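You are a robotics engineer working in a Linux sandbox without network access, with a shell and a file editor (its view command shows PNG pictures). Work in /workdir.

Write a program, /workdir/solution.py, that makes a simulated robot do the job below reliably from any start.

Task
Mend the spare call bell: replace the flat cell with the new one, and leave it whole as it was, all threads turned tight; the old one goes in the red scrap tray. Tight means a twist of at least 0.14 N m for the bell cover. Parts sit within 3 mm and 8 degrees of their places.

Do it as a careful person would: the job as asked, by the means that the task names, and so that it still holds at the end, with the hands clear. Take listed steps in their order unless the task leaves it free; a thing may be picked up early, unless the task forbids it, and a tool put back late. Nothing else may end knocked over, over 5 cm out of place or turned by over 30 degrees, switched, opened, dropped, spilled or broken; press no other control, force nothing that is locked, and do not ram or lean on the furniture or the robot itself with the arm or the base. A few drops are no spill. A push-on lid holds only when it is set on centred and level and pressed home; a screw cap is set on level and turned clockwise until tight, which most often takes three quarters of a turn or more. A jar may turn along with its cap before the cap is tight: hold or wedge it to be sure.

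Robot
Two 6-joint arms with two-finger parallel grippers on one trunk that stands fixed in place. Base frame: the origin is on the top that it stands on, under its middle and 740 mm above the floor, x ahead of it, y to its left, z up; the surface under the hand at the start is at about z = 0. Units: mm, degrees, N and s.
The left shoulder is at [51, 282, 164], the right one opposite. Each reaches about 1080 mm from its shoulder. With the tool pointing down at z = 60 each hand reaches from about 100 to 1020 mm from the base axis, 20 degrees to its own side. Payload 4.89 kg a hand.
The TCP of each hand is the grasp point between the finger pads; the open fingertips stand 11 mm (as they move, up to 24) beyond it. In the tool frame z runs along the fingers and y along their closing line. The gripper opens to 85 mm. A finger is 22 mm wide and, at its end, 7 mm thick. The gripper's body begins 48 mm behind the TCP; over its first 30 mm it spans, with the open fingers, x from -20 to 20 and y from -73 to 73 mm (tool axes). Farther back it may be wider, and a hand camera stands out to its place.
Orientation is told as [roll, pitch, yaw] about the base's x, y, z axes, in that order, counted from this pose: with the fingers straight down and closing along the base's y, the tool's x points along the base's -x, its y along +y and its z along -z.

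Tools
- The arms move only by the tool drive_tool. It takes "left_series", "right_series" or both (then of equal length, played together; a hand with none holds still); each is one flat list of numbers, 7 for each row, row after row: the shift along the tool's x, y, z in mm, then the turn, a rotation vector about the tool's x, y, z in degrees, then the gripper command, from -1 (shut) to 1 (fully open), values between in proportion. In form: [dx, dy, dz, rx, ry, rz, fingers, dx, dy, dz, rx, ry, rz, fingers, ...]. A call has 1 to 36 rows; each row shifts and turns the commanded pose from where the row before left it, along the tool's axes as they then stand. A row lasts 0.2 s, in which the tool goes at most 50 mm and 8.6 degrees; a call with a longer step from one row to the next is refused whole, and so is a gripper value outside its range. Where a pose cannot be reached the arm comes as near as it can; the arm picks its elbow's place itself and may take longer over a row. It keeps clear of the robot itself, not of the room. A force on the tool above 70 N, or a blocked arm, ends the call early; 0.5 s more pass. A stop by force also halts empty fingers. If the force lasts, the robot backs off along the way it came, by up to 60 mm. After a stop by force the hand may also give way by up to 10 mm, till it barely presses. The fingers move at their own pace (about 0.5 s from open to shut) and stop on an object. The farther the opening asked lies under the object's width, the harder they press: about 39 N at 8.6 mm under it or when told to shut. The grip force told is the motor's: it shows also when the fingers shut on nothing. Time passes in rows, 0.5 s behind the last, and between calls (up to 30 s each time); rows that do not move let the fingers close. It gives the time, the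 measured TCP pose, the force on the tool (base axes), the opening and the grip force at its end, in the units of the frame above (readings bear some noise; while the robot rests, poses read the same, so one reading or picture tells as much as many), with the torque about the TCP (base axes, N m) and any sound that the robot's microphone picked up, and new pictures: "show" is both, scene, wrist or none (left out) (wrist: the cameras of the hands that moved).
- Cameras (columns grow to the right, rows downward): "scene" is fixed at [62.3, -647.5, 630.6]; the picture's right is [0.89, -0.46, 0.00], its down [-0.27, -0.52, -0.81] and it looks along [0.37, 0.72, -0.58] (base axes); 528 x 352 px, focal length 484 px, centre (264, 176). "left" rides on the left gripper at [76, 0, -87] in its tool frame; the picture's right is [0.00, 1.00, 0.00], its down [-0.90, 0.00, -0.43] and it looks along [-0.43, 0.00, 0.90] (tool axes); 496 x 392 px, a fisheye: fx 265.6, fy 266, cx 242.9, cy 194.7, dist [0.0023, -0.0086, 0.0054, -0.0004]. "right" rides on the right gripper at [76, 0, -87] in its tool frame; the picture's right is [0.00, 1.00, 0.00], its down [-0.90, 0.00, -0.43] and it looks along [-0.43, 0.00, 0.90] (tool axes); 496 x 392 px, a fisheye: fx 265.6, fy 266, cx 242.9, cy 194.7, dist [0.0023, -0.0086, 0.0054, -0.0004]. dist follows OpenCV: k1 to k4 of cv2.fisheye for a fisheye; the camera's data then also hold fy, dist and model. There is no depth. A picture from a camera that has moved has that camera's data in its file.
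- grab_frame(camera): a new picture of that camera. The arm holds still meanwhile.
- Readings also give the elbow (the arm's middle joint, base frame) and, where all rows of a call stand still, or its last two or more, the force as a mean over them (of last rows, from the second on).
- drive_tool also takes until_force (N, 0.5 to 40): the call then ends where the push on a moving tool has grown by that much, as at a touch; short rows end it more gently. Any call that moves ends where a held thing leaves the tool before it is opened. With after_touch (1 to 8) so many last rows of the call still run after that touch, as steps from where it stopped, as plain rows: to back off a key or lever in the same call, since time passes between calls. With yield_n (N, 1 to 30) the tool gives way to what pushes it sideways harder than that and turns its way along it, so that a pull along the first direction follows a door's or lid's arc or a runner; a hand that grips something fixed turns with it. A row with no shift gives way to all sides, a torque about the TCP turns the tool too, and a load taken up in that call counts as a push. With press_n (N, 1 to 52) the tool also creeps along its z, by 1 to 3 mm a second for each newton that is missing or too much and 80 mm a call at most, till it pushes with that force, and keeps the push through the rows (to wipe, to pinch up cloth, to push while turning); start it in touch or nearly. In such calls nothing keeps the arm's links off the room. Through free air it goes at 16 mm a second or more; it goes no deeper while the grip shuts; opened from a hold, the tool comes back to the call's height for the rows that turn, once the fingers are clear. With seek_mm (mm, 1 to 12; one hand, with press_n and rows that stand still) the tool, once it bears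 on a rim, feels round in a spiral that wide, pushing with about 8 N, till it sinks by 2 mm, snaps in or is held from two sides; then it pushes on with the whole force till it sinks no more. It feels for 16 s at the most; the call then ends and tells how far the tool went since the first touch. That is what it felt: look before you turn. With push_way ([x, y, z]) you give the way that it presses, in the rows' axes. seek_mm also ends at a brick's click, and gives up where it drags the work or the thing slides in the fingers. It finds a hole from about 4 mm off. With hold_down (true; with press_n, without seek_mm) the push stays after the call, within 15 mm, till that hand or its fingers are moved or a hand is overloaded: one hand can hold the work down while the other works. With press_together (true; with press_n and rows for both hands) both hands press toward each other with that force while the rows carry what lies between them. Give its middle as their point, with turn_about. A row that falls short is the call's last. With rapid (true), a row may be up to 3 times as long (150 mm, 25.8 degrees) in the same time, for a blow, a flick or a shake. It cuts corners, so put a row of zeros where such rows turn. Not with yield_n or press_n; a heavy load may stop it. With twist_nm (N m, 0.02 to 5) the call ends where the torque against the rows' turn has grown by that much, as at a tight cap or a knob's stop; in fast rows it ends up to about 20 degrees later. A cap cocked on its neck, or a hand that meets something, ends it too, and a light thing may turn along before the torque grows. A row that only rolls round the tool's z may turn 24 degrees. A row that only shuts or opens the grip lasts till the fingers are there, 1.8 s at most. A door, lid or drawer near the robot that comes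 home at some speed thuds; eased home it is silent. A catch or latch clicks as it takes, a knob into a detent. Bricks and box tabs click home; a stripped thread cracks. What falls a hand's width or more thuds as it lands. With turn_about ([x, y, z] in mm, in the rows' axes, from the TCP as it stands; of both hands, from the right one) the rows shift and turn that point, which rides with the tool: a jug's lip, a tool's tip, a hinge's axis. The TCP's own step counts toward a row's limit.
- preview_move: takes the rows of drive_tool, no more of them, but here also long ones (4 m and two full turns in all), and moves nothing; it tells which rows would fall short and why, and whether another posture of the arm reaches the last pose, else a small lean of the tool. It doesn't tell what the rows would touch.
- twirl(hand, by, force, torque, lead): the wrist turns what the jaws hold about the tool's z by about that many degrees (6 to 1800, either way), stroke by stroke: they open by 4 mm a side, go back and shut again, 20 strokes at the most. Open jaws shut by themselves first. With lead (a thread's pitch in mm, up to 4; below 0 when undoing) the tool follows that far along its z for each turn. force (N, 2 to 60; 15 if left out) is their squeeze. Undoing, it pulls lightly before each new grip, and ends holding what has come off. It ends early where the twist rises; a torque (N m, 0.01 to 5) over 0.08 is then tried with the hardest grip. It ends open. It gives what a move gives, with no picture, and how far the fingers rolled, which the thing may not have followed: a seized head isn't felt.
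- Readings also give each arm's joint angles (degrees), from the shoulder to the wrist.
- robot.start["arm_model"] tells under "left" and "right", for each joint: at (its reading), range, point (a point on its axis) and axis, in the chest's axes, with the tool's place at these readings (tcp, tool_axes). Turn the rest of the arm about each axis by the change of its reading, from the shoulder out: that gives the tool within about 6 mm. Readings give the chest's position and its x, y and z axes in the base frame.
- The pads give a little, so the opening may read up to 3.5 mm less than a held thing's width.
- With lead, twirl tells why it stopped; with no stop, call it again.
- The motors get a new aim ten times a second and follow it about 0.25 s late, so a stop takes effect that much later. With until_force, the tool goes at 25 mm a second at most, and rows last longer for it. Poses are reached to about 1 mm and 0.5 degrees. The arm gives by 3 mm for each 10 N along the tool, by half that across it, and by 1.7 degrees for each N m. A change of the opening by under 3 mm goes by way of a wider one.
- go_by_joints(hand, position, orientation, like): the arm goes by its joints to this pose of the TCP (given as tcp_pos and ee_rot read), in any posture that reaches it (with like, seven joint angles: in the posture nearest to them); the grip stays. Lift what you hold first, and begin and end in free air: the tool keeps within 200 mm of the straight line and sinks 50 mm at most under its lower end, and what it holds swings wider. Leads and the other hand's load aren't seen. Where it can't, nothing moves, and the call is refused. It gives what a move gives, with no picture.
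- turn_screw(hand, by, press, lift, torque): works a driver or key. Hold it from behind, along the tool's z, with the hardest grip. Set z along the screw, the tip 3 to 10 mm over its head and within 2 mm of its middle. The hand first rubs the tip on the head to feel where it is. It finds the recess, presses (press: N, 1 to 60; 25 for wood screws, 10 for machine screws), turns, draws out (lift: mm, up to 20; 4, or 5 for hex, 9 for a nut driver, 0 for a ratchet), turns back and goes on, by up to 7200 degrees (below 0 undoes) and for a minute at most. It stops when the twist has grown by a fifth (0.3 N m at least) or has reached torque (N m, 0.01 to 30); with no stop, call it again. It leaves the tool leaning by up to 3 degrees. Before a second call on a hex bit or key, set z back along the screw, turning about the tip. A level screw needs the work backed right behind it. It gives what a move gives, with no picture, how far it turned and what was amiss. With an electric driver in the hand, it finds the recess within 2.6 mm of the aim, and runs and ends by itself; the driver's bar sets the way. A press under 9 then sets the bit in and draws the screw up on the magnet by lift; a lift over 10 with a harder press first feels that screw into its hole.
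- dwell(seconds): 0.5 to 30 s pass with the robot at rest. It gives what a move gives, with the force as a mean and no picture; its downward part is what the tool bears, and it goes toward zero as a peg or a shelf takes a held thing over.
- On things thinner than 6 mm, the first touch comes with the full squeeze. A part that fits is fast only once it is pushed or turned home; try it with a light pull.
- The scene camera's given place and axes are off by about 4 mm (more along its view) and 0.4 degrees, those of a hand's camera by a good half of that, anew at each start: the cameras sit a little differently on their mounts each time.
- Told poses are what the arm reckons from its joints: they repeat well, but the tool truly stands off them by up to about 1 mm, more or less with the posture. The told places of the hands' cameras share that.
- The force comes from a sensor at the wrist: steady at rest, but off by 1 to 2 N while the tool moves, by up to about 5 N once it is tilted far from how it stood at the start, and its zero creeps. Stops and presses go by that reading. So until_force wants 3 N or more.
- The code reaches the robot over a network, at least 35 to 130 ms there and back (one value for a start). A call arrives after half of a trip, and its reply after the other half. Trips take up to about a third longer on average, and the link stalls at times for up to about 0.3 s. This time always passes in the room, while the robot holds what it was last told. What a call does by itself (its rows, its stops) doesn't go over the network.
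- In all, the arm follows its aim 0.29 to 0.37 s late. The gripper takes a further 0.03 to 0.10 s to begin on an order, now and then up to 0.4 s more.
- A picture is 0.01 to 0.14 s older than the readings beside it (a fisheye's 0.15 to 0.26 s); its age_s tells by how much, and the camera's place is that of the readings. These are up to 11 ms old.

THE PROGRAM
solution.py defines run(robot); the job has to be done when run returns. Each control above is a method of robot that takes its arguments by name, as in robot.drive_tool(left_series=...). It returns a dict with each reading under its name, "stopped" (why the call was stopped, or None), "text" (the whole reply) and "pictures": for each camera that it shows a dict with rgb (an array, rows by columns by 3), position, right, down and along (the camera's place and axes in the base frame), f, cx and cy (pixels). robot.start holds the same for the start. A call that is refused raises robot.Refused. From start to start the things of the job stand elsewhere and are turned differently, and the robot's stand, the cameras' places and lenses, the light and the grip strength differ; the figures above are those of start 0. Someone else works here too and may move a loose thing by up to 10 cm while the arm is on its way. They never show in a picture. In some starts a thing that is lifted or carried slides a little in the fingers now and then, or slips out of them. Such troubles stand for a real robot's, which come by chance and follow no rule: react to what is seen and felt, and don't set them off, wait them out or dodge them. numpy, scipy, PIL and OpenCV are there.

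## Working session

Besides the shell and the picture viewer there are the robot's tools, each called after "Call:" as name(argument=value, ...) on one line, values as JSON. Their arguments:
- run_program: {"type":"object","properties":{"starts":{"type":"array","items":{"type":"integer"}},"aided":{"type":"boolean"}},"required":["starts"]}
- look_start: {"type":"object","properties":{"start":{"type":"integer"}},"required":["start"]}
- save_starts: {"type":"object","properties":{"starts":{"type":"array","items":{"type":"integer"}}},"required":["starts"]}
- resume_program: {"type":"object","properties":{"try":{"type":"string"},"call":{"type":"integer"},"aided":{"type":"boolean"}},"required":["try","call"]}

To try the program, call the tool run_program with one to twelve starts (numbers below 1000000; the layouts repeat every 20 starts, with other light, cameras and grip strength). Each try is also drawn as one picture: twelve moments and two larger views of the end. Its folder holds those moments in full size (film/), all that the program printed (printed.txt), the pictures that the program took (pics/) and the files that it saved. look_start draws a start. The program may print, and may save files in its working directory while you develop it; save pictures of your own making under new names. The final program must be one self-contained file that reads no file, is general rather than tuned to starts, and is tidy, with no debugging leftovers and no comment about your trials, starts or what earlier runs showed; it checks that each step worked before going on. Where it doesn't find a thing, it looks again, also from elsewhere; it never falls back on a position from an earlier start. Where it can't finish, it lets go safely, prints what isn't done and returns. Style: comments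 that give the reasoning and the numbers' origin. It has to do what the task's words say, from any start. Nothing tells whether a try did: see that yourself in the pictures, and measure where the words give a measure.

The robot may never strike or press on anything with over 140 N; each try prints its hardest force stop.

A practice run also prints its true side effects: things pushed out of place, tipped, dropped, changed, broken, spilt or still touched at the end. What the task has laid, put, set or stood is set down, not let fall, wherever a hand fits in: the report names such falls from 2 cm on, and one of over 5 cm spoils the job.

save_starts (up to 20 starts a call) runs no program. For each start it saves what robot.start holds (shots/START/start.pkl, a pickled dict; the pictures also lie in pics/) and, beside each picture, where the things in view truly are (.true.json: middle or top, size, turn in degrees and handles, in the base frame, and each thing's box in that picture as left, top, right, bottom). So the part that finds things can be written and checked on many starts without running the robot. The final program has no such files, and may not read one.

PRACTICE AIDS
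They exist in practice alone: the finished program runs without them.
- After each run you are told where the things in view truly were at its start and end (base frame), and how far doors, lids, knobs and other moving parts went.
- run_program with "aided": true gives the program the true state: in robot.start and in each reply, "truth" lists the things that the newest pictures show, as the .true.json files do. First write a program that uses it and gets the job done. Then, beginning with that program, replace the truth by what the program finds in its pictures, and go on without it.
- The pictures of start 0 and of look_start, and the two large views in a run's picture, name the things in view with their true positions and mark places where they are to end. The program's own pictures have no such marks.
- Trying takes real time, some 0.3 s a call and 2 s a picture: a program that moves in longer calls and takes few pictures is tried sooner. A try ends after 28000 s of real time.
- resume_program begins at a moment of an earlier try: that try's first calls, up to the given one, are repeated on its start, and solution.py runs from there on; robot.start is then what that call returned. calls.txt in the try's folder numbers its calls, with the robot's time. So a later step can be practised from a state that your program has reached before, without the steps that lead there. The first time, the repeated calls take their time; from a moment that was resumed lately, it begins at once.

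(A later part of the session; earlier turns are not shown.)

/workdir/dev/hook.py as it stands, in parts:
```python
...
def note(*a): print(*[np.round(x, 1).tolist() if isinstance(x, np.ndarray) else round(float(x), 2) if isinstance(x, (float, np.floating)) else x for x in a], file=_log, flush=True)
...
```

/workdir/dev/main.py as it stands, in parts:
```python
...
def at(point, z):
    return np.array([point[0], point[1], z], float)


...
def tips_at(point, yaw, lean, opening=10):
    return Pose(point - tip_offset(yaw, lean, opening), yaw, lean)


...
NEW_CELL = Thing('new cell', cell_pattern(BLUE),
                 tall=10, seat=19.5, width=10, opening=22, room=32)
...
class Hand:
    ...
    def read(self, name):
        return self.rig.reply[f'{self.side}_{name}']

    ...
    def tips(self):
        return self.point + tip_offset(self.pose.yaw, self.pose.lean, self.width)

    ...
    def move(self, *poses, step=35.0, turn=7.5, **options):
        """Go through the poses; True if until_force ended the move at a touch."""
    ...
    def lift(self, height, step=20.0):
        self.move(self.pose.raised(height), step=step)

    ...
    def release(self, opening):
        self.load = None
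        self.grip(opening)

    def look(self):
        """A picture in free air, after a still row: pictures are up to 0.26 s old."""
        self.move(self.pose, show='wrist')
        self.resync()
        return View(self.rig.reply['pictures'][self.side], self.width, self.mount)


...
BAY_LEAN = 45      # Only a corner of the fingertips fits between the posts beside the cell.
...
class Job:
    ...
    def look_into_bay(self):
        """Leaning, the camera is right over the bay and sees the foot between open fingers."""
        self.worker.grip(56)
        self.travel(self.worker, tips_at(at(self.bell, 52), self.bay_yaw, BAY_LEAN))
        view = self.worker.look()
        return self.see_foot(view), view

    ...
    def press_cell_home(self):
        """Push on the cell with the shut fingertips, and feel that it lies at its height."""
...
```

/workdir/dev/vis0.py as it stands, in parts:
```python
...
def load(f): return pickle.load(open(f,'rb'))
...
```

```bash
cd /workdir && sed -n 780,1100p dev/main.py; cat dev/hook.py; cat dev/brief.sh; cat dev/w.py
```

```text
        if part is COVER and apart(match.place, self.bell) < 4:
            self.unscrew(match.place)
        else:
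            self.take_part(part, match, view)
        self.set_down(self.worker, self.spots[part])
        return False

    def unscrew(self, place):
        """Turn the cover off its thread and hold it.

        The strokes are made here, as twirl's trial pull would lift the whole loose bell.
        """
        hand = self.worker
        hand.grip(COVER.opening)
        self.descend(hand, Pose(at(place, COVER.seat + COVER.grip), -81))
        strokes = 5  # of 162 degrees: the thread's two turns and a quarter to spare
        for _ in range(3):
            for _ in range(strokes):
                hand.roll(-81)
                hand.grip(COVER.width - 6)
                hand.roll(81)
                hand.grip(COVER.width + 10)
            # Hold it with the camera on the side of the plus marks.
            hand.roll(float(np.clip(wrap(self.plus + 180), -90, 90)))
            hand.lift(2 * THREAD_PITCH)
            self.hold_part(COVER)
            hand.lift(16, step=4)
            # If the foot came along, its marks seem to have moved by 7 mm.
            foot = hand.look().find(FOOT, self.bell, 12, self.plus, 4)
            if foot.score > 0.45 and apart(foot.place, self.bell) < 3.5:
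                return
            hand.touch(20)
            self.places[COVER] = place
            hand.release(COVER.width + 10)
            hand.settle(hand.pose._replace(point=at(place, COVER.seat + COVER.grip)))
            strokes = 2
        raise Mishap('the cover does not come off')

    def seat(self, part, match, view, height):
        """Take a part and lower it onto the bell, till its underside is felt at that height."""
        hand = self.worker
        foot = self.see_foot(self.look_at(part, at(self.bell, 20)))
        match, view = self.locate(part)
        twist = self.take_part(part, match, view)
        yaw = wrap(foot.yaw - twist, 0, 180) if part is BOARD else 0.0
        over = Pose(at(foot.place, self.top() + 5 + part.grip), yaw)
        self.travel(hand, over)
        hand.settle(over)
        hand.touch(over.point[2] - part.grip - height + 5)
        # Short of its seat a part stands at least 4 mm high, on pins, plunger or key.
        if abs(hand.point[2] - part.grip - height) > 2:
            raise Mishap(f'the {part.name} does not go down on its seat')

    def top(self):
        return max([36] + [place[2] + thing.tall for thing, place in self.places.items()
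                           if apart(place, self.bell) < 30])

    def sits(self, part, match, view):
        """Felt to go home, and seen in its place within half of the 3 mm and 8 degrees."""
        if part not in self.seated:
            return False
        foot = self.see_foot(view)
        turned = abs(wrap(match.yaw - foot.yaw, 0, 180)) if part is BOARD else 0
        return apart(match.place, foot.place) < 1.5 and turned < 4

    def put_on(self, part):
        match, view = self.locate(part)
        if self.sits(part, match, view):
            return True
        self.seat(part, match, view, part.seat)
        self.let_go(self.worker, part.opening)
        self.seated.add(part)
        return False

    def screw_cover_on(self):
        hand = self.worker
        cover, view = self.locate(COVER)
        if COVER in self.seated and self.recognise(view, KEY, at(cover.place, KEY.seat), 2):
            return True
        if cover.place[2] > 0:  # It is on, but askew or not tight: begin again.
            return self.take_off(COVER) and False
        self.seat(COVER, cover, view, COVER.seat + 2 * THREAD_PITCH)
        hand.load, self.places[COVER] = None, at(self.bell, COVER.seat)
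        turned, tight = 0.0, False
        for _ in range(3):
            text = self.rig.call('twirl', hand=hand.side, by=1080, force=20, lead=THREAD_PITCH,
                                 torque=TIGHT)['text']
            hand.resync()
            turned += abs(float(re.search(r'fingers rolled: (\S+)', text).group(1)))
            tight = 'rose to the torque' in text
            if tight:
                break
        hand.grip(COVER.opening)
        hand.lift(40)
        # A cover that binds well before its two turns is cocked, not tight.
        if tight and turned > 540:
            self.seated.add(COVER)
        return False

    # ---- the cells

    @property
    def bay_yaw(self):
        """The worker's yaw along the bay in which it leans out to its own side."""
        return wrap(self.plus, -90 * self.worker.sign, 180)

    def take_cell(self, thing, cell, view):
        """Pick up a cell wherever it lies. Gives the hand, and the cell's yaw against its own."""
        # Best across its middle; beside an obstacle off the middle, or by its two ends;
        # and leaning where an upright hand cannot go.
        grips = [(abs(shift) / 5, turn, shift, 0) for turn in (0, 180) for shift in (0, 7, -7)]
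        grips += [(3 + abs(shift) / 5, turn, shift, 0)
                  for turn in (90, -90) for shift in (0, 6, -6)]
        grips += [(abs(lean) / 8, turn, 0, lean)
                  for turn in (0, 180) for lean in (20, -20, 35, -35)]
        plans = []
        for hand, (cost, turn, shift, lean) in product((self.worker, self.helper), grips):
            width = 28 if turn % 180 else thing.width
            yaw = hand.within_range(cell.yaw - turn)
            pose = tips_at(cell.place + 2 * UP + shift * heading(yaw), yaw, lean, width)
            cost += self.crowding(pose, width + 12, view) + abs(yaw - 42 * hand.sign) / 200
            cost += 6 * (hand is self.helper) + 5 * self.tried.count((turn, shift, lean))
            plans.append((cost, hand, pose, width, (turn, shift, lean)))
        for _, hand, pose, width, grip in sorted(plans, key=lambda plan: plan[0]):
            if hand is self.worker:
                way = self.route(hand, pose)
            else:
                way = [Pose(at(self.bell, OVERVIEW)), pose._replace(point=at(
                    [max(pose.point[0], 200), pose.point[1]], 100)), pose.raised(60), pose]
            if hand.reaches(way):
                break
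        else:
            raise Mishap(f'no hand can reach the {thing.name}')
        if hand is self.helper:
            self.hand_over(self.worker, hand)
        self.tried.append(grip)
        hand.grip(width + 12)
        self.descend(hand, pose)
        hand.hold(thing, width, width - 8, pose)
        self.tried.pop()
        del self.places[thing]
        return hand, grip[0]

    def lay_cell(self, thing, cell, view, spot):
        """Move a cell to the spot, its plus end as nearly the bay's way as the wrist allows."""
        hand, twist = self.take_cell(thing, cell, view)
        lean = round(hand.pose.lean)
        options = [(100 * abs(off), tips_at(at(spot, 2), hand.within_range(
            self.plus - twist + off), lean, hand.width)) for off in range(-150, 181, 30)]
        self.set_down(hand, self.choose(hand, options, hand.width))
        if hand is self.helper:
            self.hand_over(hand, self.worker)

    def lies_ready(self, cell):
        return (NEW_CELL in self.spots and apart(cell.place, self.spots[NEW_CELL].point) < 12
                and abs(wrap(cell.yaw - self.plus)) < 15)

    def lay_cell_ready(self):
        """Lay the new cell where the leaning hand can take it just as it must go into the bay."""
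        if self.lies_ready(self.locate(NEW_CELL)[0]):
            return True
        self.spots.pop(NEW_CELL, None)
        spots, fresh = self.free_spots(NEW_CELL.room)
        options = [(cost, tips_at(at(point, 3), self.bay_yaw, BAY_LEAN)) for cost, point in spots]
        pose = self.choose(self.worker, options, NEW_CELL.opening, fresh)
        self.spots[NEW_CELL] = Pose(at(pose.point + tip_offset(pose.yaw, pose.lean), 0))
        self.lay_cell(NEW_CELL, *self.locate(NEW_CELL), self.spots[NEW_CELL].point)
        return False

    def look_into_bay(self):
        """Leaning, the camera is right over the bay and sees the foot between open fingers."""
        self.worker.grip(56)
        self.travel(self.worker, tips_at(at(self.bell, 52), self.bay_yaw, BAY_LEAN))
        view = self.worker.look()
        return self.see_foot(view), view

    def in_bay(self, cell):
        return apart(cell.place, self.bell) < 5 and abs(wrap(cell.yaw - self.plus, 0, 180)) < 15

    def pull_old_cell(self):
        """Pull the cell from its clip, while the other hand keeps the loose foot down."""
        hand, helper = self.worker, self.helper
        foot, _ = self.look_into_bay()
        yaw = wrap(foot.yaw, self.bay_yaw, 180)
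        # The clip's jaws stand on one diagonal; 4.5 degrees turn the fingers away from them.
        grip = tips_at(at(foot.place, 24), yaw + 4.5, BAY_LEAN)
        hand.grip(13)
        hand.settle(grip.raised(14))

        # The helper comes from the far end, its fingers astride the foot's 49 mm thread ring.
        station = Pose(at(foot.place, HIGH) + [-10, 200 * hand.sign, 0], yaw)
        helper.opening = 48
        helper.move(station)
        for lean, swing in ((40, 0), (35, 0), (35, 10), (35, 20), (35, 30), (30, 30)):
            over = tips_at(at(foot.place, 30), yaw - swing * hand.sign, -lean, 48)
            back = over.shifted(-150 * over.axes[:, 2])
            if helper.reaches([back, over, over.raised(-16)]):
                break
        else:
            self.park(helper)
            raise Mishap('the other hand cannot reach the foot')
        try:
            helper.move(back, over)
            if not (hand.touch(20) and helper.touch(16)) or hand.tips[2] > 26:
                raise Mishap('the fingers do not get down beside the old cell')
            # The arms give 3 mm for 10 N: some 15 N each, against the clip's 5 N.
            helper.lift(-5)
            hand.lift(-4.5)
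            hand.hold(OLD_CELL, OLD_CELL.width, 0, grip)
            del self.places[OLD_CELL]
            hand.lift(22, step=5)
        finally:
            helper.grip(60)  # or it would draw the foot up by the ring
            helper.move(over, back, station)
            self.park(helper)

    def scrap_old_cell(self):
        hand = self.worker
        tray, view = self.locate(TRAY)
        if view.find(CELL_IN_TRAY, at(tray.place, 4), 40).score > CELL_IN_TRAY.sure:
            self.places.pop(OLD_CELL, None)
            return True
        cell, view = self.locate(OLD_CELL)
        if self.in_bay(cell):
            self.pull_old_cell()
        elif self.take_cell(OLD_CELL, cell, view)[0] is not hand:
            self.set_down(self.helper, tips_at(at(self.spots[NEW_CELL].point, 2), 0, 0))
            self.hand_over(self.helper, hand)
            return False
        held = hand.pose
        tray, _ = self.locate(TRAY)
        # Along the tray's length, with the cell as level as the arm can manage there.
        options = [(abs(lean - held.lean) / 5 + abs(yaw - held.yaw) / 45,
                    tips_at(at(tray.place, 6), yaw, lean))
                   for yaw in hand.within_range(tray.yaw + np.array([0, 180]))
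                   for lean in (45, 35, 25, 15, 0)]
        self.travel(hand, self.choose(hand, options, hand.width).raised(12))
        if not hand.touch(20) or hand.tips[2] > 14:
            raise Mishap('the old cell does not get to the floor of the tray')
        self.let_go(hand, 15)
        return False

    def fit_new_cell(self):
        hand = self.worker
        cell, view = self.locate(NEW_CELL)
        if self.in_bay(cell) and abs(wrap(cell.yaw - self.plus)) < 15:
            if NEW_CELL in self.seated and apart(cell.place, self.see_foot(view).place) < 1.5:
                return True
            self.press_cell_home()
            return False
        if not self.lies_ready(cell):
            self.achieve(self.lay_cell_ready)
        foot, _ = self.look_into_bay()

        hand.grip(NEW_CELL.opening + 2)
        self.travel(hand, tips_at(at(self.places[NEW_CELL], 30), self.bay_yaw, BAY_LEAN))
        cell = self.recognise(hand.look(), NEW_CELL, self.places[NEW_CELL], 8)
        if not cell:
            raise Mishap('the new cell is no longer where it lay')
        # In the bay the tips get only 1.5 mm under the cell's axis, so they may be no lower
        # here. The arm is up to 1 mm off in height: feel for the table.
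        grip = tips_at(at(cell.place, 3.5), wrap(cell.yaw, self.bay_yaw, 180), BAY_LEAN)
        hand.settle(grip.raised(5))
        if not hand.touch(13) or hand.tips[2] > 2.5:
            raise Mishap('the fingers do not get down beside the new cell')
        hand.settle(grip.raised(hand.tips[2]))
        hand.hold(NEW_CELL, NEW_CELL.width, 0, grip)
        del self.places[NEW_CELL]

        over = tips_at(at(foot.place, 42), wrap(foot.yaw, self.bay_yaw, 180), BAY_LEAN)
        self.travel(hand, over)
        # The contacts leave 1 mm at each end: aim with the cell as it now sits in the fingers.
        held = hand.look().find(NEW_CELL.pattern, hand.tips - 3.5 * UP, 8, foot.yaw, 0)
        along = (held.place - hand.tips) @ heading(foot.yaw)
        if held.score < 0.35 or abs(along) > 3:
            raise Mishap('the new cell has shifted in the fingers')
        hand.settle(over.shifted(-along * heading(foot.yaw)).raised(-5))
        # 3.5 mm deeper than the tips can go, which makes about 12 N.
        hand.lift(19.5 - 37, step=2)
        hand.move(hand.pose._replace(point=hand.point))
        if hand.tips[2] > 27:
            raise Mishap('the new cell does not go into its clip')
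        self.let_go(hand, 13)
        return False

    def press_cell_home(self):
        """Push on the cell with the shut fingertips, and feel that it lies at its height."""
        hand = self.worker
        foot, _ = self.look_into_bay()
        hand.grip(0)
        hand.settle(tips_at(at(foot.place, 38), self.bay_yaw, BAY_LEAN))
        hand.touch(16, force=14)
        top = hand.tips[2]
        hand.lift(25)
        if abs(top - NEW_CELL.seat - NEW_CELL.tall) > 1.5:
            raise Mishap('the new cell does not go home')
        self.seated.add(NEW_CELL)


def run(robot):
    job = Job(robot)
    steps = job.steps()
    for i, (name, step) in enumerate(steps):
        try:
            job.achieve(step)
        except Mishap as mishap:
            print(f'Could not {name}: {mishap}.')
            print('Not done: ' + '; '.join(name for name, _ in steps[i:]) + '.')
            break
    else:
        print('The bell has its new cell and is closed tight; the old cell is in the tray.')
    try:
        job.recover()
        job.park(job.worker)
    except Mishap as mishap:
        print(f'The hands could not be parked: {mishap}.')


# ---- practice hooks
import pickle, time as _time
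_log = open('log.txt', 'w'); _S = dict(n=0, T={}, job=None, tag='')
def note(*a): print(*[np.round(x, 1).tolist() if isinstance(x, np.ndarray) else round(float(x), 2) if isinstance(x, (float, np.floating)) else x for x in a], file=_log, flush=True)
_call = Rig.call
def call(self, name, **k):
    r = _call(self, name, **k); _S['n'] += 1
    h = 'left' if 'left_series' in k or k.get('hand') == 'left' else 'right'
    note(_S['n'], r['clock'], name[:5], h[0], r[h+'_tcp_pos'], r[h+'_ee_rot'], 'F', r[h+'_force'], 'w', r[h+'_gripper_width'], r[h+'_grasp_force'],
         [x[:130] for x in r['text'].split('\n') if not x.startswith(('left_','right_','chest','clock','right joints','left joints','head'))])
    return r
Rig.call = call
_reaches = Hand.reaches
def reaches(self, poses):
    ok = _reaches(self, poses); _S['n'] += 1
    if not ok: note('    no', self.side, poses[-1].point, poses[-1].yaw, poses[-1].lean)
    return ok
Hand.reaches = reaches
_look = Hand.look
def look(self):
    import sys
    v = _look(self); r = self.rig.reply; tag = sys._getframe(1).f_code.co_name
    if tag == 'look_at': tag = sys._getframe(1).f_locals['thing'].name.split()[0]
    d = dict(v.picture); d.update(side=self.side, reading={k: x for k, x in r.items() if k not in ('pictures', 'truth')}, truth=r.get('truth') or [], mount=self.mount)
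    pickle.dump(d, open('%03d_%s.pkl' % (_S['n'], tag), 'wb'))
    for t in d['truth']:
        if 'centre' in t:
            o = _S['T'].get(t['name'])
            if o is not None and (np.abs(np.array(o['centre']) - t['centre']).max() > 1.5 or abs(wrap(o['yaw'] - t['yaw'])) > 4 or abs(o['tilt'] - t['tilt']) > 3):
                note('    T', t['name'], t['centre'], t['yaw'], t['tilt'])
            _S['T'][t['name']] = t
    return v
Hand.look = look
def _spy(name, show):
    old = getattr(Job, name)
    def new(self, *a, **k):
        r = old(self, *a, **k); show(self, r, *a); return r
    setattr(Job, name, new)
_spy('recognise', lambda s, r, v, t, p, reach: note('  see', t.name, *(r or ('NONE', v.find(t.pattern, p, reach)[:2]))))
_spy('see_foot', lambda s, r, v: note('  see foot', *r))
_spy('choose', lambda s, r, h, o, op, f=None: len(o) != 24 and note('  chose', *r, 'crowd', s.crowding(r, op, f)))
_spy('find_bell', lambda s, r: note('  bell', s.worker.side, s.bell, s.plus, s.worker.mount, s.places[NEW_CELL], s.places[TRAY]))
_touch = Hand.touch
def touch(self, *a, **k):
    r = _touch(self, *a, **k)
    if r: note('  touch', self.side[0], self.load and self.load.name, 'tips', self.tips, 'tcp', self.point[2])
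    return r
Hand.touch = touch
_init = Mishap.__init__
def init(self, *a): note('  MISHAP', *a); print('mishap', _S['n'], *a); _init(self, *a)
Mishap.__init__ = init
_steps = Job.steps
def steps(self):
    def wrapped(name, f):
        def g(): note('  ==', name); return f()
        return name, g
    return [wrapped(*s) for s in _steps(self)]
Job.steps = steps
# brief.sh N [exclude] : the notable lines of the last N runs
for d in $(ls -dtr /workdir/runs/* | tail -$1); do echo == $(basename $d); grep -E "^  |'[a-z]" $d/log.txt | grep -vE 'changed by as much' | sed -E 's/^([0-9]+) [0-9.]+ (drive|twirl) (.) \[[^]]*\] \[[^]]*\] /\1 \3 /' | grep -vE "${2:-zzzz}" | cut -c1-170; done
import sys,pickle,glob; sys.path.insert(0,'/workdir/dev')
from main import *
np.set_printoptions(precision=2,suppress=True,linewidth=200)
def V(f):
    d=pickle.load(open(f,'rb')); v=View(d,d['reading'][d['side']+'_gripper_width'],d.get('mount',np.zeros(6))); v.T={t['name']:t for t in d['truth']}; v.d=d; v.name=f.split('/')[-1][:-4]; return v
def show(v,c,half,px=380,gain=2.2,ticks=0):
    col=v.sample(v.colour,grid(np.array(c,float),0,px//2,2*half/px))
    im=(np.clip(col/gain,0,1)**0.7*255).astype(np.uint8)[:px,:px,::-1].copy()
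    if ticks:
        for a in np.arange(-(half//ticks)*ticks,half,ticks):
            for b in np.arange(-(half//ticks)*ticks,half,ticks): cv2.circle(im,(int(px/2+b*px/2/half),int(px/2+a*px/2/half)),1,(0,255,255),-1)
    cv2.putText(im,v.name,(3,14),0,0.5,(0,255,255),1)
    return im
def sheet(ims,cols,out='/workdir/m1.png'):
    ims=ims+[ims[0]*0]*(-len(ims)%cols); cv2.imwrite(out,np.vstack([np.hstack(ims[i:i+cols]) for i in range(0,len(ims),cols)]))
```

```bash
cd /workdir && ls runs/023_start40 | tr '\n' ' '; grep -n "==" runs/023_start40/log.txt; awk '/== fit the new cell/{c++} c==1' runs/023_start40/log.txt | cut -c1-220 | head -70
```

```text
004_survey.pkl 006_survey.pkl 008_overview.pkl 010_overview.pkl 012_overview.pkl 014_find_bell.pkl 016_find_bell.pkl 018_find_bell.pkl 020_find_bell.pkl 022_find_bell.pkl 024_find_bell.pkl 027_new.pkl 029_overview.pkl 035_new.pkl 051_new.pkl 054_cover.pkl 056_overview.pkl 060_cover.pkl 104_unscrew.pkl 111_cover.pkl 114_key.pkl 116_overview.pkl 120_key.pkl 137_key.pkl 140_switch.pkl 142_overview.pkl 146_switch.pkl 163_switch.pkl 166_tray.pkl 169_old.pkl 172_look_into_bay.pkl 189_tray.pkl 197_tray.pkl 200_new.pkl 203_look_into_bay.pkl 206_fit_new_cell.pkl 220_fit_new_cell.pkl 232_new.pkl 235_new.pkl 237_overview.pkl 243_new.pkl 254_new.pkl 256_overview.pkl 262_new.pkl 273_new.pkl 275_overview.pkl 280_new.pkl 291_new.pkl 293_overview.pkl 299_new.pkl 310_new.pkl 312_overview.pkl 318_new.pkl 329_new.pkl 331_overview.pkl 337_new.pkl 348_new.pkl 350_overview.pkl 356_new.pkl 369_new.pkl 372_look_into_bay.pkl 377_new.pkl 380_look_into_bay.pkl 385_new.pkl 388_look_into_bay.pkl 393_new.pkl 396_look_into_bay.pkl 401_new.pkl 404_look_into_bay.pkl calls.txt film film.png log.txt pics printed.txt solution.py 1:  == find the bell
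27:  == lay the new cell ready
52:  == lay the new cell ready
57:  == take the cover off
117:  == take the cover off
122:  == take the key off
147:  == take the key off
152:  == take the switch board off
177:  == take the switch board off
182:  == put the old cell in the tray
218:  == put the old cell in the tray
223:  == fit the new cell
260:  == fit the new cell
408:  == fit the new cell
420:  == fit the new cell
430:  == fit the new cell
440:  == fit the new cell
450:  == fit the new cell
  == fit the new cell
199 340.9 drive r [262.5, 93.8, 83.8] [0.0, -0.2, 0.1] F [-0.2, 1.1, 0.5] w 14.7 0.1 []
200 341.9 drive r [262.5, 93.8, 83.8] [0.0, -0.2, 0.1] F [-0.3, 1.2, 0.5] w 14.7 0.0 []
  see new cell 0.91 [212.0, 94.2, 0.0] -89.33
201 343.4 drive r [262.5, 93.8, 83.8] [0.0, -0.2, 0.1] F [0.0, 0.9, 0.1] w 56.7 0.0 []
202 347.7 drive r [254.2, -9.6, 77.4] [-0.1, 44.9, -89.8] F [2.6, 1.4, -2.1] w 56.7 0.1 []
203 348.6 drive r [254.2, -9.6, 77.3] [-0.1, 44.9, -89.8] F [2.4, 1.7, -1.9] w 56.7 0.1 []
  see foot 0.85 [254.2, -0.1, 0.0] 270.0
204 350.4 drive r [254.2, -9.6, 77.3] [-0.1, 44.9, -90.3] F [1.9, 1.0, -1.7] w 23.5 0.0 []
205 352.1 drive r [212.4, 84.5, 55.7] [0.0, 45.2, -90.2] F [1.4, 0.7, -1.9] w 23.5 0.1 []
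206 353.0 drive r [212.5, 84.4, 55.6] [-0.1, 45.2, -90.2] F [1.5, 1.0, -1.8] w 23.5 0.0 []
  see new cell 0.89 [212.0, 95.1, 0.0] -89.33
207 354.5 drive r [212.7, 85.3, 34.3] [-0.1, 45.2, -89.8] F [2.2, 0.7, -1.8] w 23.5 0.1 []
208 355.4 drive r [211.9, 86.3, 33.2] [-0.1, 45.2, -89.8] F [2.4, 0.6, -1.8] w 23.5 0.1 []
209 356.3 drive r [211.8, 85.0, 33.1] [-0.1, 45.2, -89.8] F [2.3, 1.2, -1.7] w 23.5 0.0 []
210 357.2 drive r [212.9, 85.8, 34.0] [-0.1, 45.2, -89.8] F [2.0, 1.5, -1.8] w 23.5 0.0 []
211 358.1 drive r [211.7, 86.0, 34.0] [-0.1, 45.2, -89.8] F [2.6, 1.6, -1.8] w 23.5 0.0 []
212 360.2 drive r [211.8, 86.0, 25.0] [-0.1, 45.2, -89.8] F [1.9, 1.1, -0.1] w 23.5 0.1 ["stopped in row 7 (right hand): the force on the tool changed by as much as was asked; the commanded pose now lies on the row's lin
  touch r None tips [211.8, 95.4, 0.2] tcp 25.0
213 361.1 drive r [211.7, 84.9, 29.2] [-0.2, 44.7, -89.3] F [2.3, 0.5, -2.2] w 23.5 0.0 []
214 362.1 drive r [212.7, 85.8, 29.1] [-0.2, 44.7, -89.3] F [1.7, 0.8, -1.8] w 23.5 0.0 []
215 363.0 drive r [212.0, 85.9, 27.9] [-0.2, 44.7, -89.3] F [1.6, 0.5, -1.3] w 23.5 0.1 []
216 363.9 drive r [212.7, 85.7, 29.3] [-0.2, 44.7, -89.3] F [2.3, 0.9, -1.8] w 23.5 0.0 []
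217 364.8 drive r [211.9, 84.8, 28.3] [-0.2, 44.7, -89.3] F [1.8, 0.5, -1.8] w 23.5 0.1 []
218 365.9 drive r [212.0, 84.8, 28.3] [-0.2, 44.7, -89.3] F [2.1, 0.6, -1.7] w 10.1 26.4 []
219 368.6 drive r [254.9, -10.1, 67.7] [-0.1, 44.9, -89.7] F [1.8, 0.8, -1.4] w 10.1 26.9 []
220 369.5 drive r [254.8, -10.0, 67.7] [-0.1, 44.9, -89.7] F [2.0, 0.5, -1.5] w 10.1 26.8 []
    T new cell [255.0, -1.0, 45.0] -91.0 30
221 370.5 drive r [253.8, -10.0, 62.5] [-0.1, 44.9, -90.2] F [2.0, 1.1, -1.4] w 10.1 26.9 []
222 371.4 drive r [254.7, -10.9, 61.5] [-0.1, 44.9, -90.2] F [2.1, 1.1, -1.8] w 10.1 26.5 []
223 372.3 drive r [253.7, -10.9, 61.4] [-0.1, 44.9, -90.2] F [2.1, 0.9, -2.3] w 10.1 27.1 []
224 373.2 drive r [254.7, -9.8, 62.6] [-0.1, 44.9, -90.2] F [2.3, 0.6, -2.1] w 10.1 27.1 []
225 374.1 drive r [254.6, -11.0, 62.5] [-0.1, 44.9, -90.2] F [2.2, 0.4, -2.5] w 10.1 26.8 []
226 376.6 drive r [254.3, -10.6, 48.2] [0.3, 45.3, -90.1] F [-0.6, 0.8, 11.9] w 10.1 26.1 ['heard: snap']
227 377.5 drive r [254.3, -10.4, 48.4] [-0.1, 45.1, -90.2] F [2.3, 1.7, -0.8] w 10.1 27.1 []
228 379.1 drive r [253.9, -10.4, 48.6] [-0.1, 45.2, -90.3] F [-0.4, 0.6, -0.8] w 12.4 0.2 []
229 380.2 drive r [254.0, -10.3, 72.4] [-0.1, 45.1, -90.3] F [2.1, 0.5, -2.0] w 13.2 0.1 []
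```

```bash
cd /workdir && awk '/== put the old cell/{c++} c==1' runs/023_start40/log.txt | cut -c1-220 | head -70; head -5 runs/023_start40/calls.txt
```

```text
  == put the old cell in the tray
165 278.4 drive r [337.6, 200.4, 160.6] [-0.1, -0.2, 0.1] F [0.0, 0.0, 0.6] w 22.1 0.1 []
166 279.3 drive r [337.4, 200.4, 160.6] [-0.1, -0.2, 0.1] F [0.0, 0.4, 0.4] w 22.1 0.1 []
  see tray 0.78 [234.8, 198.5, 0.0] -90.22
168 283.6 drive r [305.3, -1.1, 94.7] [-0.1, 0.0, 0.1] F [-0.6, 0.2, 0.7] w 22.1 0.2 []
169 284.5 drive r [305.2, -1.1, 94.8] [-0.1, -0.1, 0.1] F [-0.8, 0.5, 0.7] w 22.1 0.1 []
  see old cell 0.89 [254.2, -0.2, 19.5] -90.22
170 286.2 drive r [305.2, -1.1, 94.8] [-0.1, -0.1, 0.1] F [-0.6, 0.4, 0.9] w 56.1 0.1 []
171 290.8 drive r [254.3, -10.1, 76.9] [-0.4, 45.1, -90.5] F [2.3, 1.1, -2.0] w 56.1 0.1 []
172 291.7 drive r [254.3, -10.1, 76.9] [-0.4, 45.1, -90.4] F [2.1, 1.2, -2.1] w 56.1 0.0 []
  see foot 0.84 [254.3, 0.0, 0.0] 270.0
173 293.4 drive r [254.2, -10.1, 76.9] [0.3, 45.0, -89.9] F [2.1, 1.4, -1.8] w 13.2 0.0 []
174 294.7 drive r [254.8, -9.5, 63.0] [0.3, 45.0, -85.3] F [2.0, 0.4, -2.1] w 13.2 0.1 []
175 297.8 drive l [243.7, 200.1, 379.7] [0.0, 0.2, -90.0] F [0.3, -0.3, 0.7] w 48.3 0.1 []
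177 301.1 drive l [253.6, 5.6, 53.5] [0.1, -39.6, -90.3] F [-0.9, 2.5, 1.1] w 48.3 0.1 []
178 303.7 drive r [255.0, -9.4, 48.8] [0.2, 45.0, -85.3] F [2.0, 0.4, -1.2] w 13.2 0.2 ["stopped in row 10 (right hand): the force on the tool changed by as much as was asked; the commanded pose now lies on the row's li"
  touch r None tips [254.2, 0.1, 23.7] tcp 48.8
179 305.8 drive l [254.0, 5.7, 43.3] [0.1, -39.8, -90.2] F [-1.5, 2.2, 1.9] w 48.3 0.4 ["stopped in row 8 (left hand): the force on the tool changed by as much as was asked; the commanded pose now lies on the row's line"
  touch l None tips [254.0, 0.4, 19.8] tcp 43.3
180 307.4 drive l [254.2, 5.9, 42.7] [0.3, -40.0, -90.4] F [-2.8, 4.4, 17.8] w 49.1 3.8 []
181 308.3 drive r [255.1, -9.4, 48.7] [0.4, 45.3, -85.1] F [0.4, 0.3, 10.7] w 13.2 0.0 []
182 309.4 drive r [255.2, -9.2, 48.2] [0.2, 45.4, -85.0] F [-0.2, 1.2, 11.4] w 10.1 26.4 []
183 311.1 drive r [255.2, -9.1, 66.1] [-0.2, 45.2, -85.4] F [2.5, 0.9, -2.2] w 10.1 26.9 ['heard: pop']
184 313.3 drive l [254.1, 6.3, 43.0] [0.1, -39.9, -90.2] F [-1.7, 2.6, 0.6] w 60.9 0.1 []
185 317.0 drive l [244.1, 200.2, 380.0] [0.1, -0.3, -90.3] F [-0.3, -0.1, 0.1] w 60.9 0.1 []
186 320.5 drive l [380.7, 450.5, 380.1] [0.0, 0.0, -0.2] F [-0.9, -0.2, -0.1] w 60.9 0.1 []
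188 322.5 drive r [234.7, 28.7, 85.4] [-0.3, 45.0, -90.2] F [2.9, 0.5, -2.5] w 10.1 26.5 []
189 323.4 drive r [234.7, 28.7, 85.4] [-0.3, 45.0, -90.2] F [2.9, 0.8, -2.2] w 10.1 27.1 []
    T flat cell [235.0, 37.0, 62.0] -93.0 2
  see tray 0.7 [236.6, 206.9, 0.0] -90.67
  chose [236.5, 197.3, 31.1] -90.67 45 crowd 16
191 326.3 drive r [236.5, 198.0, 42.7] [0.4, 44.9, -90.2] F [2.5, 1.1, -1.9] w 10.1 26.6 []
192 328.7 drive r [236.7, 197.8, 32.9] [0.5, 45.1, -90.1] F [2.7, 1.7, -0.7] w 10.1 26.8 ["stopped in row 8 (right hand): the force on the tool changed by as much as was asked; the commanded pose now lies on the row's li
  touch r old cell tips [236.7, 207.4, 7.8] tcp 32.9
193 330.3 drive r [236.7, 197.8, 32.9] [-0.2, 45.2, -90.6] F [2.2, 1.3, -2.4] w 14.7 0.0 []
194 331.4 drive r [236.7, 197.6, 57.8] [-0.2, 45.2, -90.6] F [2.6, 1.0, -2.2] w 14.7 0.0 []
1 2.9 s drive_tool
2 4.2 s drive_tool
3 7.1 s drive_tool
4 8.0 s drive_tool
5 10.1 s drive_tool
```

```bash
cd /workdir && cat dev/job0.py | head -150; ls runs; grep -l snap runs/*/log.txt runs/*/printed.txt 2>/dev/null
```

```text
PARTS = {'cover': ('bell cover', 20, 23.0, 75, 51), 'key': ('bell key', 42, 28.7, 45, 23), 'board': ('switch board', 32, 28.5, 24, 6)}
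HALF = {'cover': 14, 'key': 7, 'board': 7.4}
def run(robot):
    g = Rig(robot)
    try: job(g); print('done')
    except (Slipped, OutOfReach, GiveUp) as e:
        g.note('FAIL', repr(e)[:400]); print('FAIL', type(e).__name__, g.n)
        R = g.W; R.loaded = False; R.resync(); g.look('fail'); R.move(R.aim + 60 * UP); g.look('fail'); R.move(R.aim + 40 * UP, lean=0, opening=85); g.look('fail')
def job(g):
    def pos(n): return np.array(g.T[n]['centre'], float)
    def look_at(p, yaw, tag, height=35):
        R.move(at(p, p[2] + height + 25) + 55 * heading(yaw), yaw=yaw, lean=0); return g.look(tag)
    def park(h): h.move(at(h.aim, 380), lean=0); h.move([380, -450 * h.sign, 380], yaw=0)
    park(g.left); g.W = g.right
    g.right.move(at(g.right.aim, 380), [300, -20, 380]); g.look('survey')
    B = at(pos('bell key'), 0)
    R, L = (g.right, g.left) if B[1] > -10 else (g.left, g.right); s = R.sign; g.W = R; L.loaded = False
    if s < 0: park(g.right); R.move([300, 20, 380]); g.look('survey')
    for yaw in (-90, 0, 90):
        R.move(B + [-20, 0, 230], yaw=yaw); g.look('high')
    for yaw in (90, 0, -90):
        R.move(at(B, 110) + 50 * heading(yaw), yaw=yaw); g.look('low')
    cell = pos('new cell')
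    spots = [B + d for d in ([-60, -95 * s, 0], [-90, -25 * s, 0], [-90, 45 * s, 0], [-60, 100 * s, 0], [-120, 100 * s, 0], [10, 110, 0], [10, -103, 0], [-125, -100 * s, 0])]
    spots = [q for q in spots if np.linalg.norm((q - cell)[:2]) > 65 and q[0] > 135 and q[1] * s > -170][:3]
    spot = dict(zip(('cover', 'key', 'board'), spots)); g.note(spot)
    def pick(part, yaw=0):
        name, seat, gz, wide, tight = PARTS[part]
        for _ in range(3):
            p = pos(name); R.grip(wide)
            R.move(at(R.aim, max(R.aim[2], 95)), at(p, 95) + 55 * heading(yaw), yaw=yaw, lean=0)
            look_at(p + HALF[part] * UP, yaw, part)
            if np.linalg.norm(pos(name) - p) < 5: break
        p = pos(name); z = p[2] - HALF[part] + gz
        R.move(at(p, R.aim[2]), at(p, z + 22)); g.look(part + '_over')
        R.settle(at(p, z)); R.grip(tight); g.look(part + '_grip')
    def put(part, p, z0, carry, yaw=None):
        name, seat, gz, wide, tight = PARTS[part]
        R.move(at(R.aim, carry + gz), at(p, carry + gz), yaw=yaw, step=20)
        if z0: R.settle(at(p, carry + gz))
        else: R.move(at(p, gz + 6), step=20)
        g.look(part + '_held')
        R.touch(R.aim[2] - z0 - gz + 5); g.note('  put', part, R.position[2] - gz)
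    def leave(part):
        R.grip(PARTS[part][3]); R.move(R.aim + 30 * UP); g.look(part + '_left')
    R.move(at(B, 110), yaw=0, opening=75); R.settle(at(B, 43))
    r = g.call('twirl', hand=R.side, by=-1080, force=20, lead=-2); R.resync(); R.opening = 48
    if 'come off' not in r['text']: raise GiveUp('cover')
    put('cover', spot['cover'], 0, 61, yaw=0); leave('cover')
    pick('key'); put('key', spot['key'], 0, 52); leave('key')
    pick('board'); put('board', spot['board'], 0, 41); leave('board')
    # old cell
    Y = -90 * s
    R.move(at(R.aim, 100), at(B, 100) - [10, 0, 0], yaw=0, opening=56); look_at(B + 25 * UP, 0, 'bay')
    c = corner(Y + 4.5, 45)
    R.move(B + [0, 0, 100], yaw=Y + 4.5); R.move(B + [0, 0, 52] - c, lean=45); g.look('leanbay')
    F = at(pos('bell foot'), 0)
    R.grip(13); R.settle(F + 38 * UP - c); g.look('leanover')
    L.move(F + [-10, 200 * s, 380], yaw=Y, opening=48)
    for lean, az in ((40, 0), (35, 0), (35, 10), (35, 20), (35, 30), (30, 30)):
        yl = Y - az * s; cl = corner(yl, -lean, 48); back = -attitude(yl, -lean)[:, 2]; way = [F + 30 * UP - cl + back * d for d in (150, 0)]
        if L.reaches((way[0], yl, -lean), (way[1], yl, -lean), (way[1] - 16 * UP, yl, -lean)): break
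    else: raise GiveUp('no hold')
    g.note('  hold', lean, az)
    L.move(way[0], yaw=yl, lean=-lean); L.move(way[1])
    R.touch(20); g.note('  corner', R.position + c - F); L.touch(16); g.note('  left corner', L.position + cl - F)
    L.move(L.aim - 5 * UP); R.move(R.aim - 4.5 * UP); R.grip(0); g.note('  corner', R.position + c - F, R.read('force'))
    R.move(R.aim + 22 * UP, step=5); g.look('pulled')
    L.move(way[1], way[0]); L.move(F + [-10, 200 * s, 380], yaw=Y, lean=0); park(L)
    R.move(R.aim + 8 * UP)
    for _ in range(2):
        t = pos('scrap tray')
        for lean in (45, 35, 25, 15):
            c = corner(Y, lean)
            if R.reaches((at(t, 55) - c, Y, lean), (at(t, 5) - c, Y, lean)): break
        g.note('  tray lean', lean)
        R.move(at(t, 55) - c, yaw=Y, lean=lean, step=20); g.look('tray')
        if np.linalg.norm(pos('scrap tray') - t) < 5: break
    t = pos('scrap tray'); R.move(at(t, 55) - c, at(t, 20) - c, step=20); g.look('intray'); R.touch(18); R.grip(14); R.move(R.aim + 50 * UP); g.look('trayed')
    # new cell
    c = corner(Y, 45)
    R.move(at(R.aim, 120), B + [-30, 0, 120], yaw=0, lean=0, opening=22)
    things = list(spot.values())
    stage = [q for q in (B + d for d in ([-90, 0, 0], [-90, 60 * s, 0], [-140, 50 * s, 0], [-140, 120 * s, 0], [-100, 140 * s, 0], [0, 112 * s, 0], [-100, 210 * s, 0], [-150, -20 * s, 0])) if q[0] > 130 and all(np.linalg.norm((q - o)[:2]) > 50 and np.linalg.norm((q + [0, -30 * s, 0] - o)[:2]) > 50 for o in things)]
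    stage = next(q for q in stage if R.reaches((at(q, 50) - c, Y, 45), (at(q, 2) - c, Y, 45))); g.note('  stage', stage)
    def plan(H):
        p = pos('new cell'); a = g.T['new cell']['yaw']
        for lean in (0, 20, -20, 35, -35):
            for yaw in sorted((wrap(a, 42 * H.sign), wrap(a + 180, 42 * H.sign)), key=lambda y: abs(y - (0 if p[0] > 150 else 150 * H.sign))):
                k = corner(yaw, lean); via = np.array([min(max(p[0], 200), B[0] - 40), p[1], 130])
                if abs(yaw - 42 * H.sign) < 145 and H.reaches((via, yaw, lean), (at(p, 60) - k, yaw, lean), (at(p, 2) - k, yaw, lean)): return yaw, lean, k, via
    H = R
    for _ in range(3):
        p = pos('new cell'); best = plan(H)
        if best is None and H is R: park(R); H = g.W = L; H.loaded = True; H.move([300, -100 * H.sign, 380], B + [-30, 0, 150], opening=22); best = plan(H)
        if best is None: raise GiveUp('no grip')
        yaw, lean, k, via = best; g.note('  cell grip', H.side, yaw, lean)
        H.move(via, yaw=yaw, lean=lean); H.move(at(p, 60) - k); g.look('cell')
        if np.linalg.norm(pos('new cell') - p) < 5: break
    p = pos('new cell'); turn = 180 if abs(wrap(g.T['new cell']['yaw'] - yaw)) > 90 else 0
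    H.move(at(p, 30) - k); g.look('cell_over')
    if H.touch(30 - p[2] + 3, step=5): g.note('  cell blocked')
    H.grip(4); H.move(H.aim + 40 * UP); g.look('cell_held')
    y2 = wrap(-90 + turn, 42 * H.sign); k2 = corner(y2, lean)
    H.move(at(via, H.aim[2])); H.move(at(stage, 45) - k2, yaw=y2, step=20); H.move(at(stage, 8) - k2); H.touch(12); H.grip(20); H.move(H.aim + 45 * UP)
    if H is not R: park(H); g.W = R; R.move([300, -100 * s, 380], B + [-30, 0, 150])
    R.move(at(stage, 110), yaw=Y, lean=0, opening=24)
    for _ in range(3):
        p = pos('new cell') if _ else stage
        R.move(at(p, 30) - c, yaw=Y, lean=45); g.look('leancell')
        if np.linalg.norm((pos('new cell') - p)[:2]) < 5: break
    p = pos('new cell'); R.settle(at(p, 3) - c); R.grip(0); g.look('leancell_grip'); R.move(R.aim + 45 * UP); g.look('leancell_held')
    F = at(pos('bell foot'), 0) + [0, -0.7, 0]
    R.move(F + 48 * UP - c, step=20); R.settle(F + 37 * UP - c); g.look('leancell_bay')
    R.move(F + 19.5 * UP - c, step=2); g.note('  in', R.position + c - F)
    R.move(R.position); R.grip(13); R.move(R.aim + 28 * UP); R.grip(56); g.look('inserted')
    R.move(B + [0, 0, 100], lean=0); look_at(B + 25 * UP, 0, 'bay2')
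    for part, carry in (('board', 41), ('key', 52), ('cover', 61)):
        pick(part); put(part, at(pos('bell foot'), 0), PARTS[part][1], carry)
        if part != 'cover': leave(part); look_at(B + 45 * UP, 0, part + '_on')
    r = g.call('twirl', hand=R.side, by=1080, force=20, lead=2, torque=0.24); R.resync(); R.opening = 70
    R.move(R.aim + 60 * UP, opening=75); look_at(B + 50 * UP, 0, 'end')
002_start0
003_start0
004_start0
005_start0
006_start0
007_start0
008_start0
009_start0
010_start0
011_start0
012_start0
013_start0
014_start0
015_start0
016_start0
017_start0
018_start0
019_start18
019_start7
020_start18
021_start11
021_start12
021_start14
021_start18
022_start21
022_start23
022_start25
022_start29
022_start30
022_start33
022_start34
022_start36
022_start37
022_start38
023_start40
runs/023_start40/log.txt
runs/017_start0/printed.txt
```

```bash
cd /workdir && grep -E "^  bell" runs/023_start40/log.txt; sed -n 222,228p runs/023_start40/calls.txt; cat > dev/exp.py <<'EOF'

def run(robot):
    job = Job(robot); hand = job.worker
    job.bell = np.array([254.2, -0.1, 0]); job.plus = 270.0
    hand.mount = np.array(MOUNT); hand.opening = 0
    hand.load, hand.load_width = NEW_CELL, 10.1
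    over = tips_at(at([254.4, -0.5], 33), -90, BAY_LEAN)
    hand.move(over)
    for k in range(8):
        hand.lift(-1.0); note('   z', hand.tips, hand.read('force'))
        if hand.tips[2] < 26.2: break
    hand.look()
    hand.release(16); note('   z', hand.tips, hand.read('force'))
    hand.look()
    hand.lift(25)
    job.look_into_bay()
    job.views = [hand.look()]
    job.press_cell_home()
    job.look_into_bay()
EOF
python3 - <<'EOF'
import pickle
d=pickle.load(open('/workdir/runs/023_start40/220_fit_new_cell.pkl','rb')); print(list(d['mount']))
s=open('/workdir/dev/main.py').read()+open('/workdir/dev/hook.py').read()+'\nMOUNT=%r\n'%[float(x) for x in d['mount']]+open('/workdir/dev/exp.py').read()
open('/workdir/solution.py','w').write(s)
EOF
```

```text
  bell right [254.5, -0.3, 0.0] 270.0 [-0.5, -2.2, 0.4, 0.0, -0.2, -0.0] [296.3, -100.0, 0.0] [237.7, 199.4, 0.0]
222 371.4 s drive_tool
223 372.3 s drive_tool
224 373.2 s drive_tool
225 374.1 s drive_tool
226 376.6 s drive_tool
227 377.5 s drive_tool
228 379.1 s drive_tool
[np.float64(-0.47600765463265954), np.float64(-2.2174631798841524), np.float64(0.4029803355919297), np.float64(0.038304310387723445), np.float64(-0.24079220124678358), np.float64(-0.011166404285647101)]
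```

Call:
resume_program(try="023_start40", call=225, aided=true)

```text
start 40: the program ran to its end; ended at 408 s after 31 calls; force stops 0; side effects: none; picture: runs/024_start40/film.png
truly, at the start (base frame, mm): bell key middle [255.0, 0.0, 49.0], turned -90.0 degrees; new cell middle [297.0, -100.0, 5.0], turned -45.0 degrees; bell cover middle [255.0, 0.0, 34.0], turned -90.0 degrees; red scrap tray top [235.0, 200.0, 4.0], turned -90.0 degrees; bell leaflet middle [502.0, -70.0, 133.0], turned -71.0 degrees; scrap tray middle [235.0, 200.0, 15.0], turned -90.0 degrees
truly, at the end (base frame, mm): bell key middle [160.0, -84.0, 7.0], turned -89.0 degrees; new cell middle [255.0, -1.0, 25.0], turned -91.0 degrees; bell cover middle [150.0, 60.0, 14.0], turned -90.0 degrees; flat cell middle [237.0, 206.0, 9.0], turned -94.0 degrees; red scrap tray top [235.0, 200.0, 4.0], turned -90.0 degrees; bell foot middle [254.0, 0.0, 24.0], turned -90.0 degrees; cell rest middle [235.0, -160.0, 5.0], turned -90.0 degrees; scrap tray middle [235.0, 200.0, 15.0], turned -90.0 degrees; bell leaflet middle [502.0, -70.0, 133.0], turned -71.0 degrees
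```

```bash
cd /workdir; cut -c1-200 runs/024_start40/log.txt; cat runs/024_start40/printed.txt; ls runs/024_start40
```

```text
1 375.0 drive r [253.4, -9.8, 57.9] [-0.1, 44.9, -90.2] F [2.2, 0.6, -1.7] w 10.1 27.4 []
2 375.9 drive r [253.4, -9.8, 56.4] [-0.1, 44.9, -90.2] F [2.5, 1.2, -2.0] w 10.1 26.7 []
   z [253.4, -0.3, 31.3] [2.5, 1.2, -2.0]
3 376.8 drive r [253.3, -10.0, 55.7] [-0.1, 44.9, -90.2] F [2.5, 1.0, -1.9] w 10.1 26.9 []
   z [253.3, -0.5, 30.6] [2.5, 1.0, -1.9]
4 377.8 drive r [253.6, -9.9, 54.8] [-0.1, 44.9, -90.2] F [1.8, 0.4, -1.7] w 10.1 26.7 []
   z [253.6, -0.4, 29.7] [1.8, 0.4, -1.7]
5 378.7 drive r [253.6, -10.0, 54.8] [-0.1, 44.9, -90.2] F [2.3, 0.3, -1.5] w 10.1 26.7 []
   z [253.6, -0.5, 29.7] [2.3, 0.3, -1.5]
6 379.6 drive r [253.8, -10.0, 53.2] [0.0, 45.0, -90.2] F [2.6, 0.4, -0.4] w 10.1 26.7 []
   z [253.8, -0.5, 28.1] [2.6, 0.4, -0.4]
7 380.5 drive r [254.0, -10.0, 52.7] [0.0, 45.0, -90.2] F [2.8, 1.1, 0.7] w 10.1 27.3 []
   z [254.0, -0.5, 27.6] [2.8, 1.1, 0.7]
8 381.4 drive r [254.1, -9.9, 51.6] [0.0, 45.1, -90.1] F [2.9, 0.8, 2.5] w 10.1 26.7 []
   z [254.1, -0.4, 26.5] [2.9, 0.8, 2.5]
9 382.3 drive r [254.2, -10.0, 51.1] [0.0, 45.1, -90.2] F [2.9, 0.8, 3.4] w 10.1 27.0 []
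   z [254.2, -0.5, 26.0] [2.9, 0.8, 3.4]
10 383.2 drive r [254.2, -10.0, 51.1] [0.0, 45.1, -90.2] F [2.8, 1.1, 3.8] w 10.1 27.3 []
11 385.3 drive r [254.2, -10.0, 51.1] [-0.1, 45.0, -90.2] F [1.7, 0.8, -2.0] w 16.0 0.2 []
   z [254.2, -0.4, 26.0] [1.7, 0.8, -2.0]
12 386.2 drive r [254.2, -10.0, 51.1] [-0.1, 45.0, -90.2] F [1.7, 0.9, -2.1] w 16.0 0.0 []
13 387.4 drive r [253.3, -10.1, 75.0] [-0.1, 45.0, -90.2] F [1.8, 0.1, -2.2] w 16.0 0.2 []
14 388.9 drive r [253.2, -10.1, 74.9] [0.6, 45.0, -89.7] F [2.1, 1.2, -1.9] w 56.1 0.0 []
15 390.2 drive r [253.3, -9.8, 76.1] [0.6, 45.0, -89.2] F [1.9, 0.7, -2.3] w 56.1 0.2 []
16 391.1 drive r [253.3, -9.8, 76.0] [0.6, 45.0, -89.2] F [1.9, 0.8, -2.1] w 56.1 0.2 []
  see foot 0.85 [254.2, -0.7, 0.0] 269.56
17 392.3 drive r [253.4, -9.8, 76.0] [-0.1, 45.0, -89.7] F [2.4, 0.6, -2.1] w 56.1 0.1 []
18 393.2 drive r [253.3, -9.8, 76.0] [-0.1, 45.0, -89.7] F [2.3, 0.5, -2.1] w 56.1 0.1 []
19 394.5 drive r [254.3, -9.1, 76.9] [-0.1, 45.0, -89.7] F [2.4, 1.0, -2.5] w 56.1 0.1 []
20 395.4 drive r [254.3, -9.1, 76.9] [-0.1, 45.0, -89.7] F [2.3, 1.0, -2.3] w 56.1 0.1 []
  see foot 0.85 [254.0, -0.7, 0.0] 269.56
21 396.6 drive r [254.3, -9.1, 76.9] [-0.1, 45.0, -89.7] F [2.2, 1.3, -2.2] w 0.0 21.9 []
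22 397.7 drive r [254.1, -10.8, 63.4] [0.0, 45.0, -90.2] F [2.1, 1.3, -1.9] w 0.0 21.8 []
23 398.6 drive r [254.3, -9.7, 63.2] [0.0, 45.0, -90.2] F [2.1, 1.1, -2.0] w 0.0 22.0 []
24 399.5 drive r [254.2, -10.7, 63.3] [0.0, 45.0, -90.2] F [2.2, 1.4, -2.4] w 0.0 21.7 []
25 400.4 drive r [254.3, -9.9, 63.1] [0.0, 45.0, -90.2] F [2.1, 0.7, -1.7] w 0.0 21.5 []
26 401.3 drive r [254.3, -10.0, 63.1] [0.0, 45.0, -90.2] F [2.2, 0.6, -1.9] w 0.0 21.8 []
27 403.7 drive r [254.2, -10.2, 54.3] [0.2, 45.3, -90.0] F [2.0, 1.6, -0.7] w 0.0 17.2 ['heard: snap', "stopped in row 8 (right hand): the force on the tool changed by as much as was asked; the comman
  touch r None tips [254.2, -0.5, 29.2] tcp 54.3
28 404.8 drive r [253.1, -10.2, 78.5] [0.2, 45.2, -90.0] F [2.1, 1.4, -1.8] w 0.0 21.9 []
29 406.1 drive r [253.2, -10.2, 78.8] [-0.3, 45.2, -90.4] F [2.5, 0.5, -2.2] w 56.5 0.1 []
30 407.4 drive r [253.4, -9.2, 76.7] [-0.4, 44.7, -90.4] F [2.2, 0.8, -2.0] w 56.5 0.0 []
31 408.3 drive r [253.4, -9.2, 76.7] [-0.4, 44.7, -90.4] F [2.1, 0.8, -2.0] w 56.5 0.2 []
    T new cell [255.0, -1.0, 25.0] -91.0 34
  see foot 0.84 [254.2, -0.5, 0.0] 269.56
010_run.pkl
012_run.pkl
016_look_into_bay.pkl
017_run.pkl
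020_look_into_bay.pkl
031_look_into_bay.pkl
calls.txt
film
film.png
log.txt
pics
printed.txt
solution.py
```

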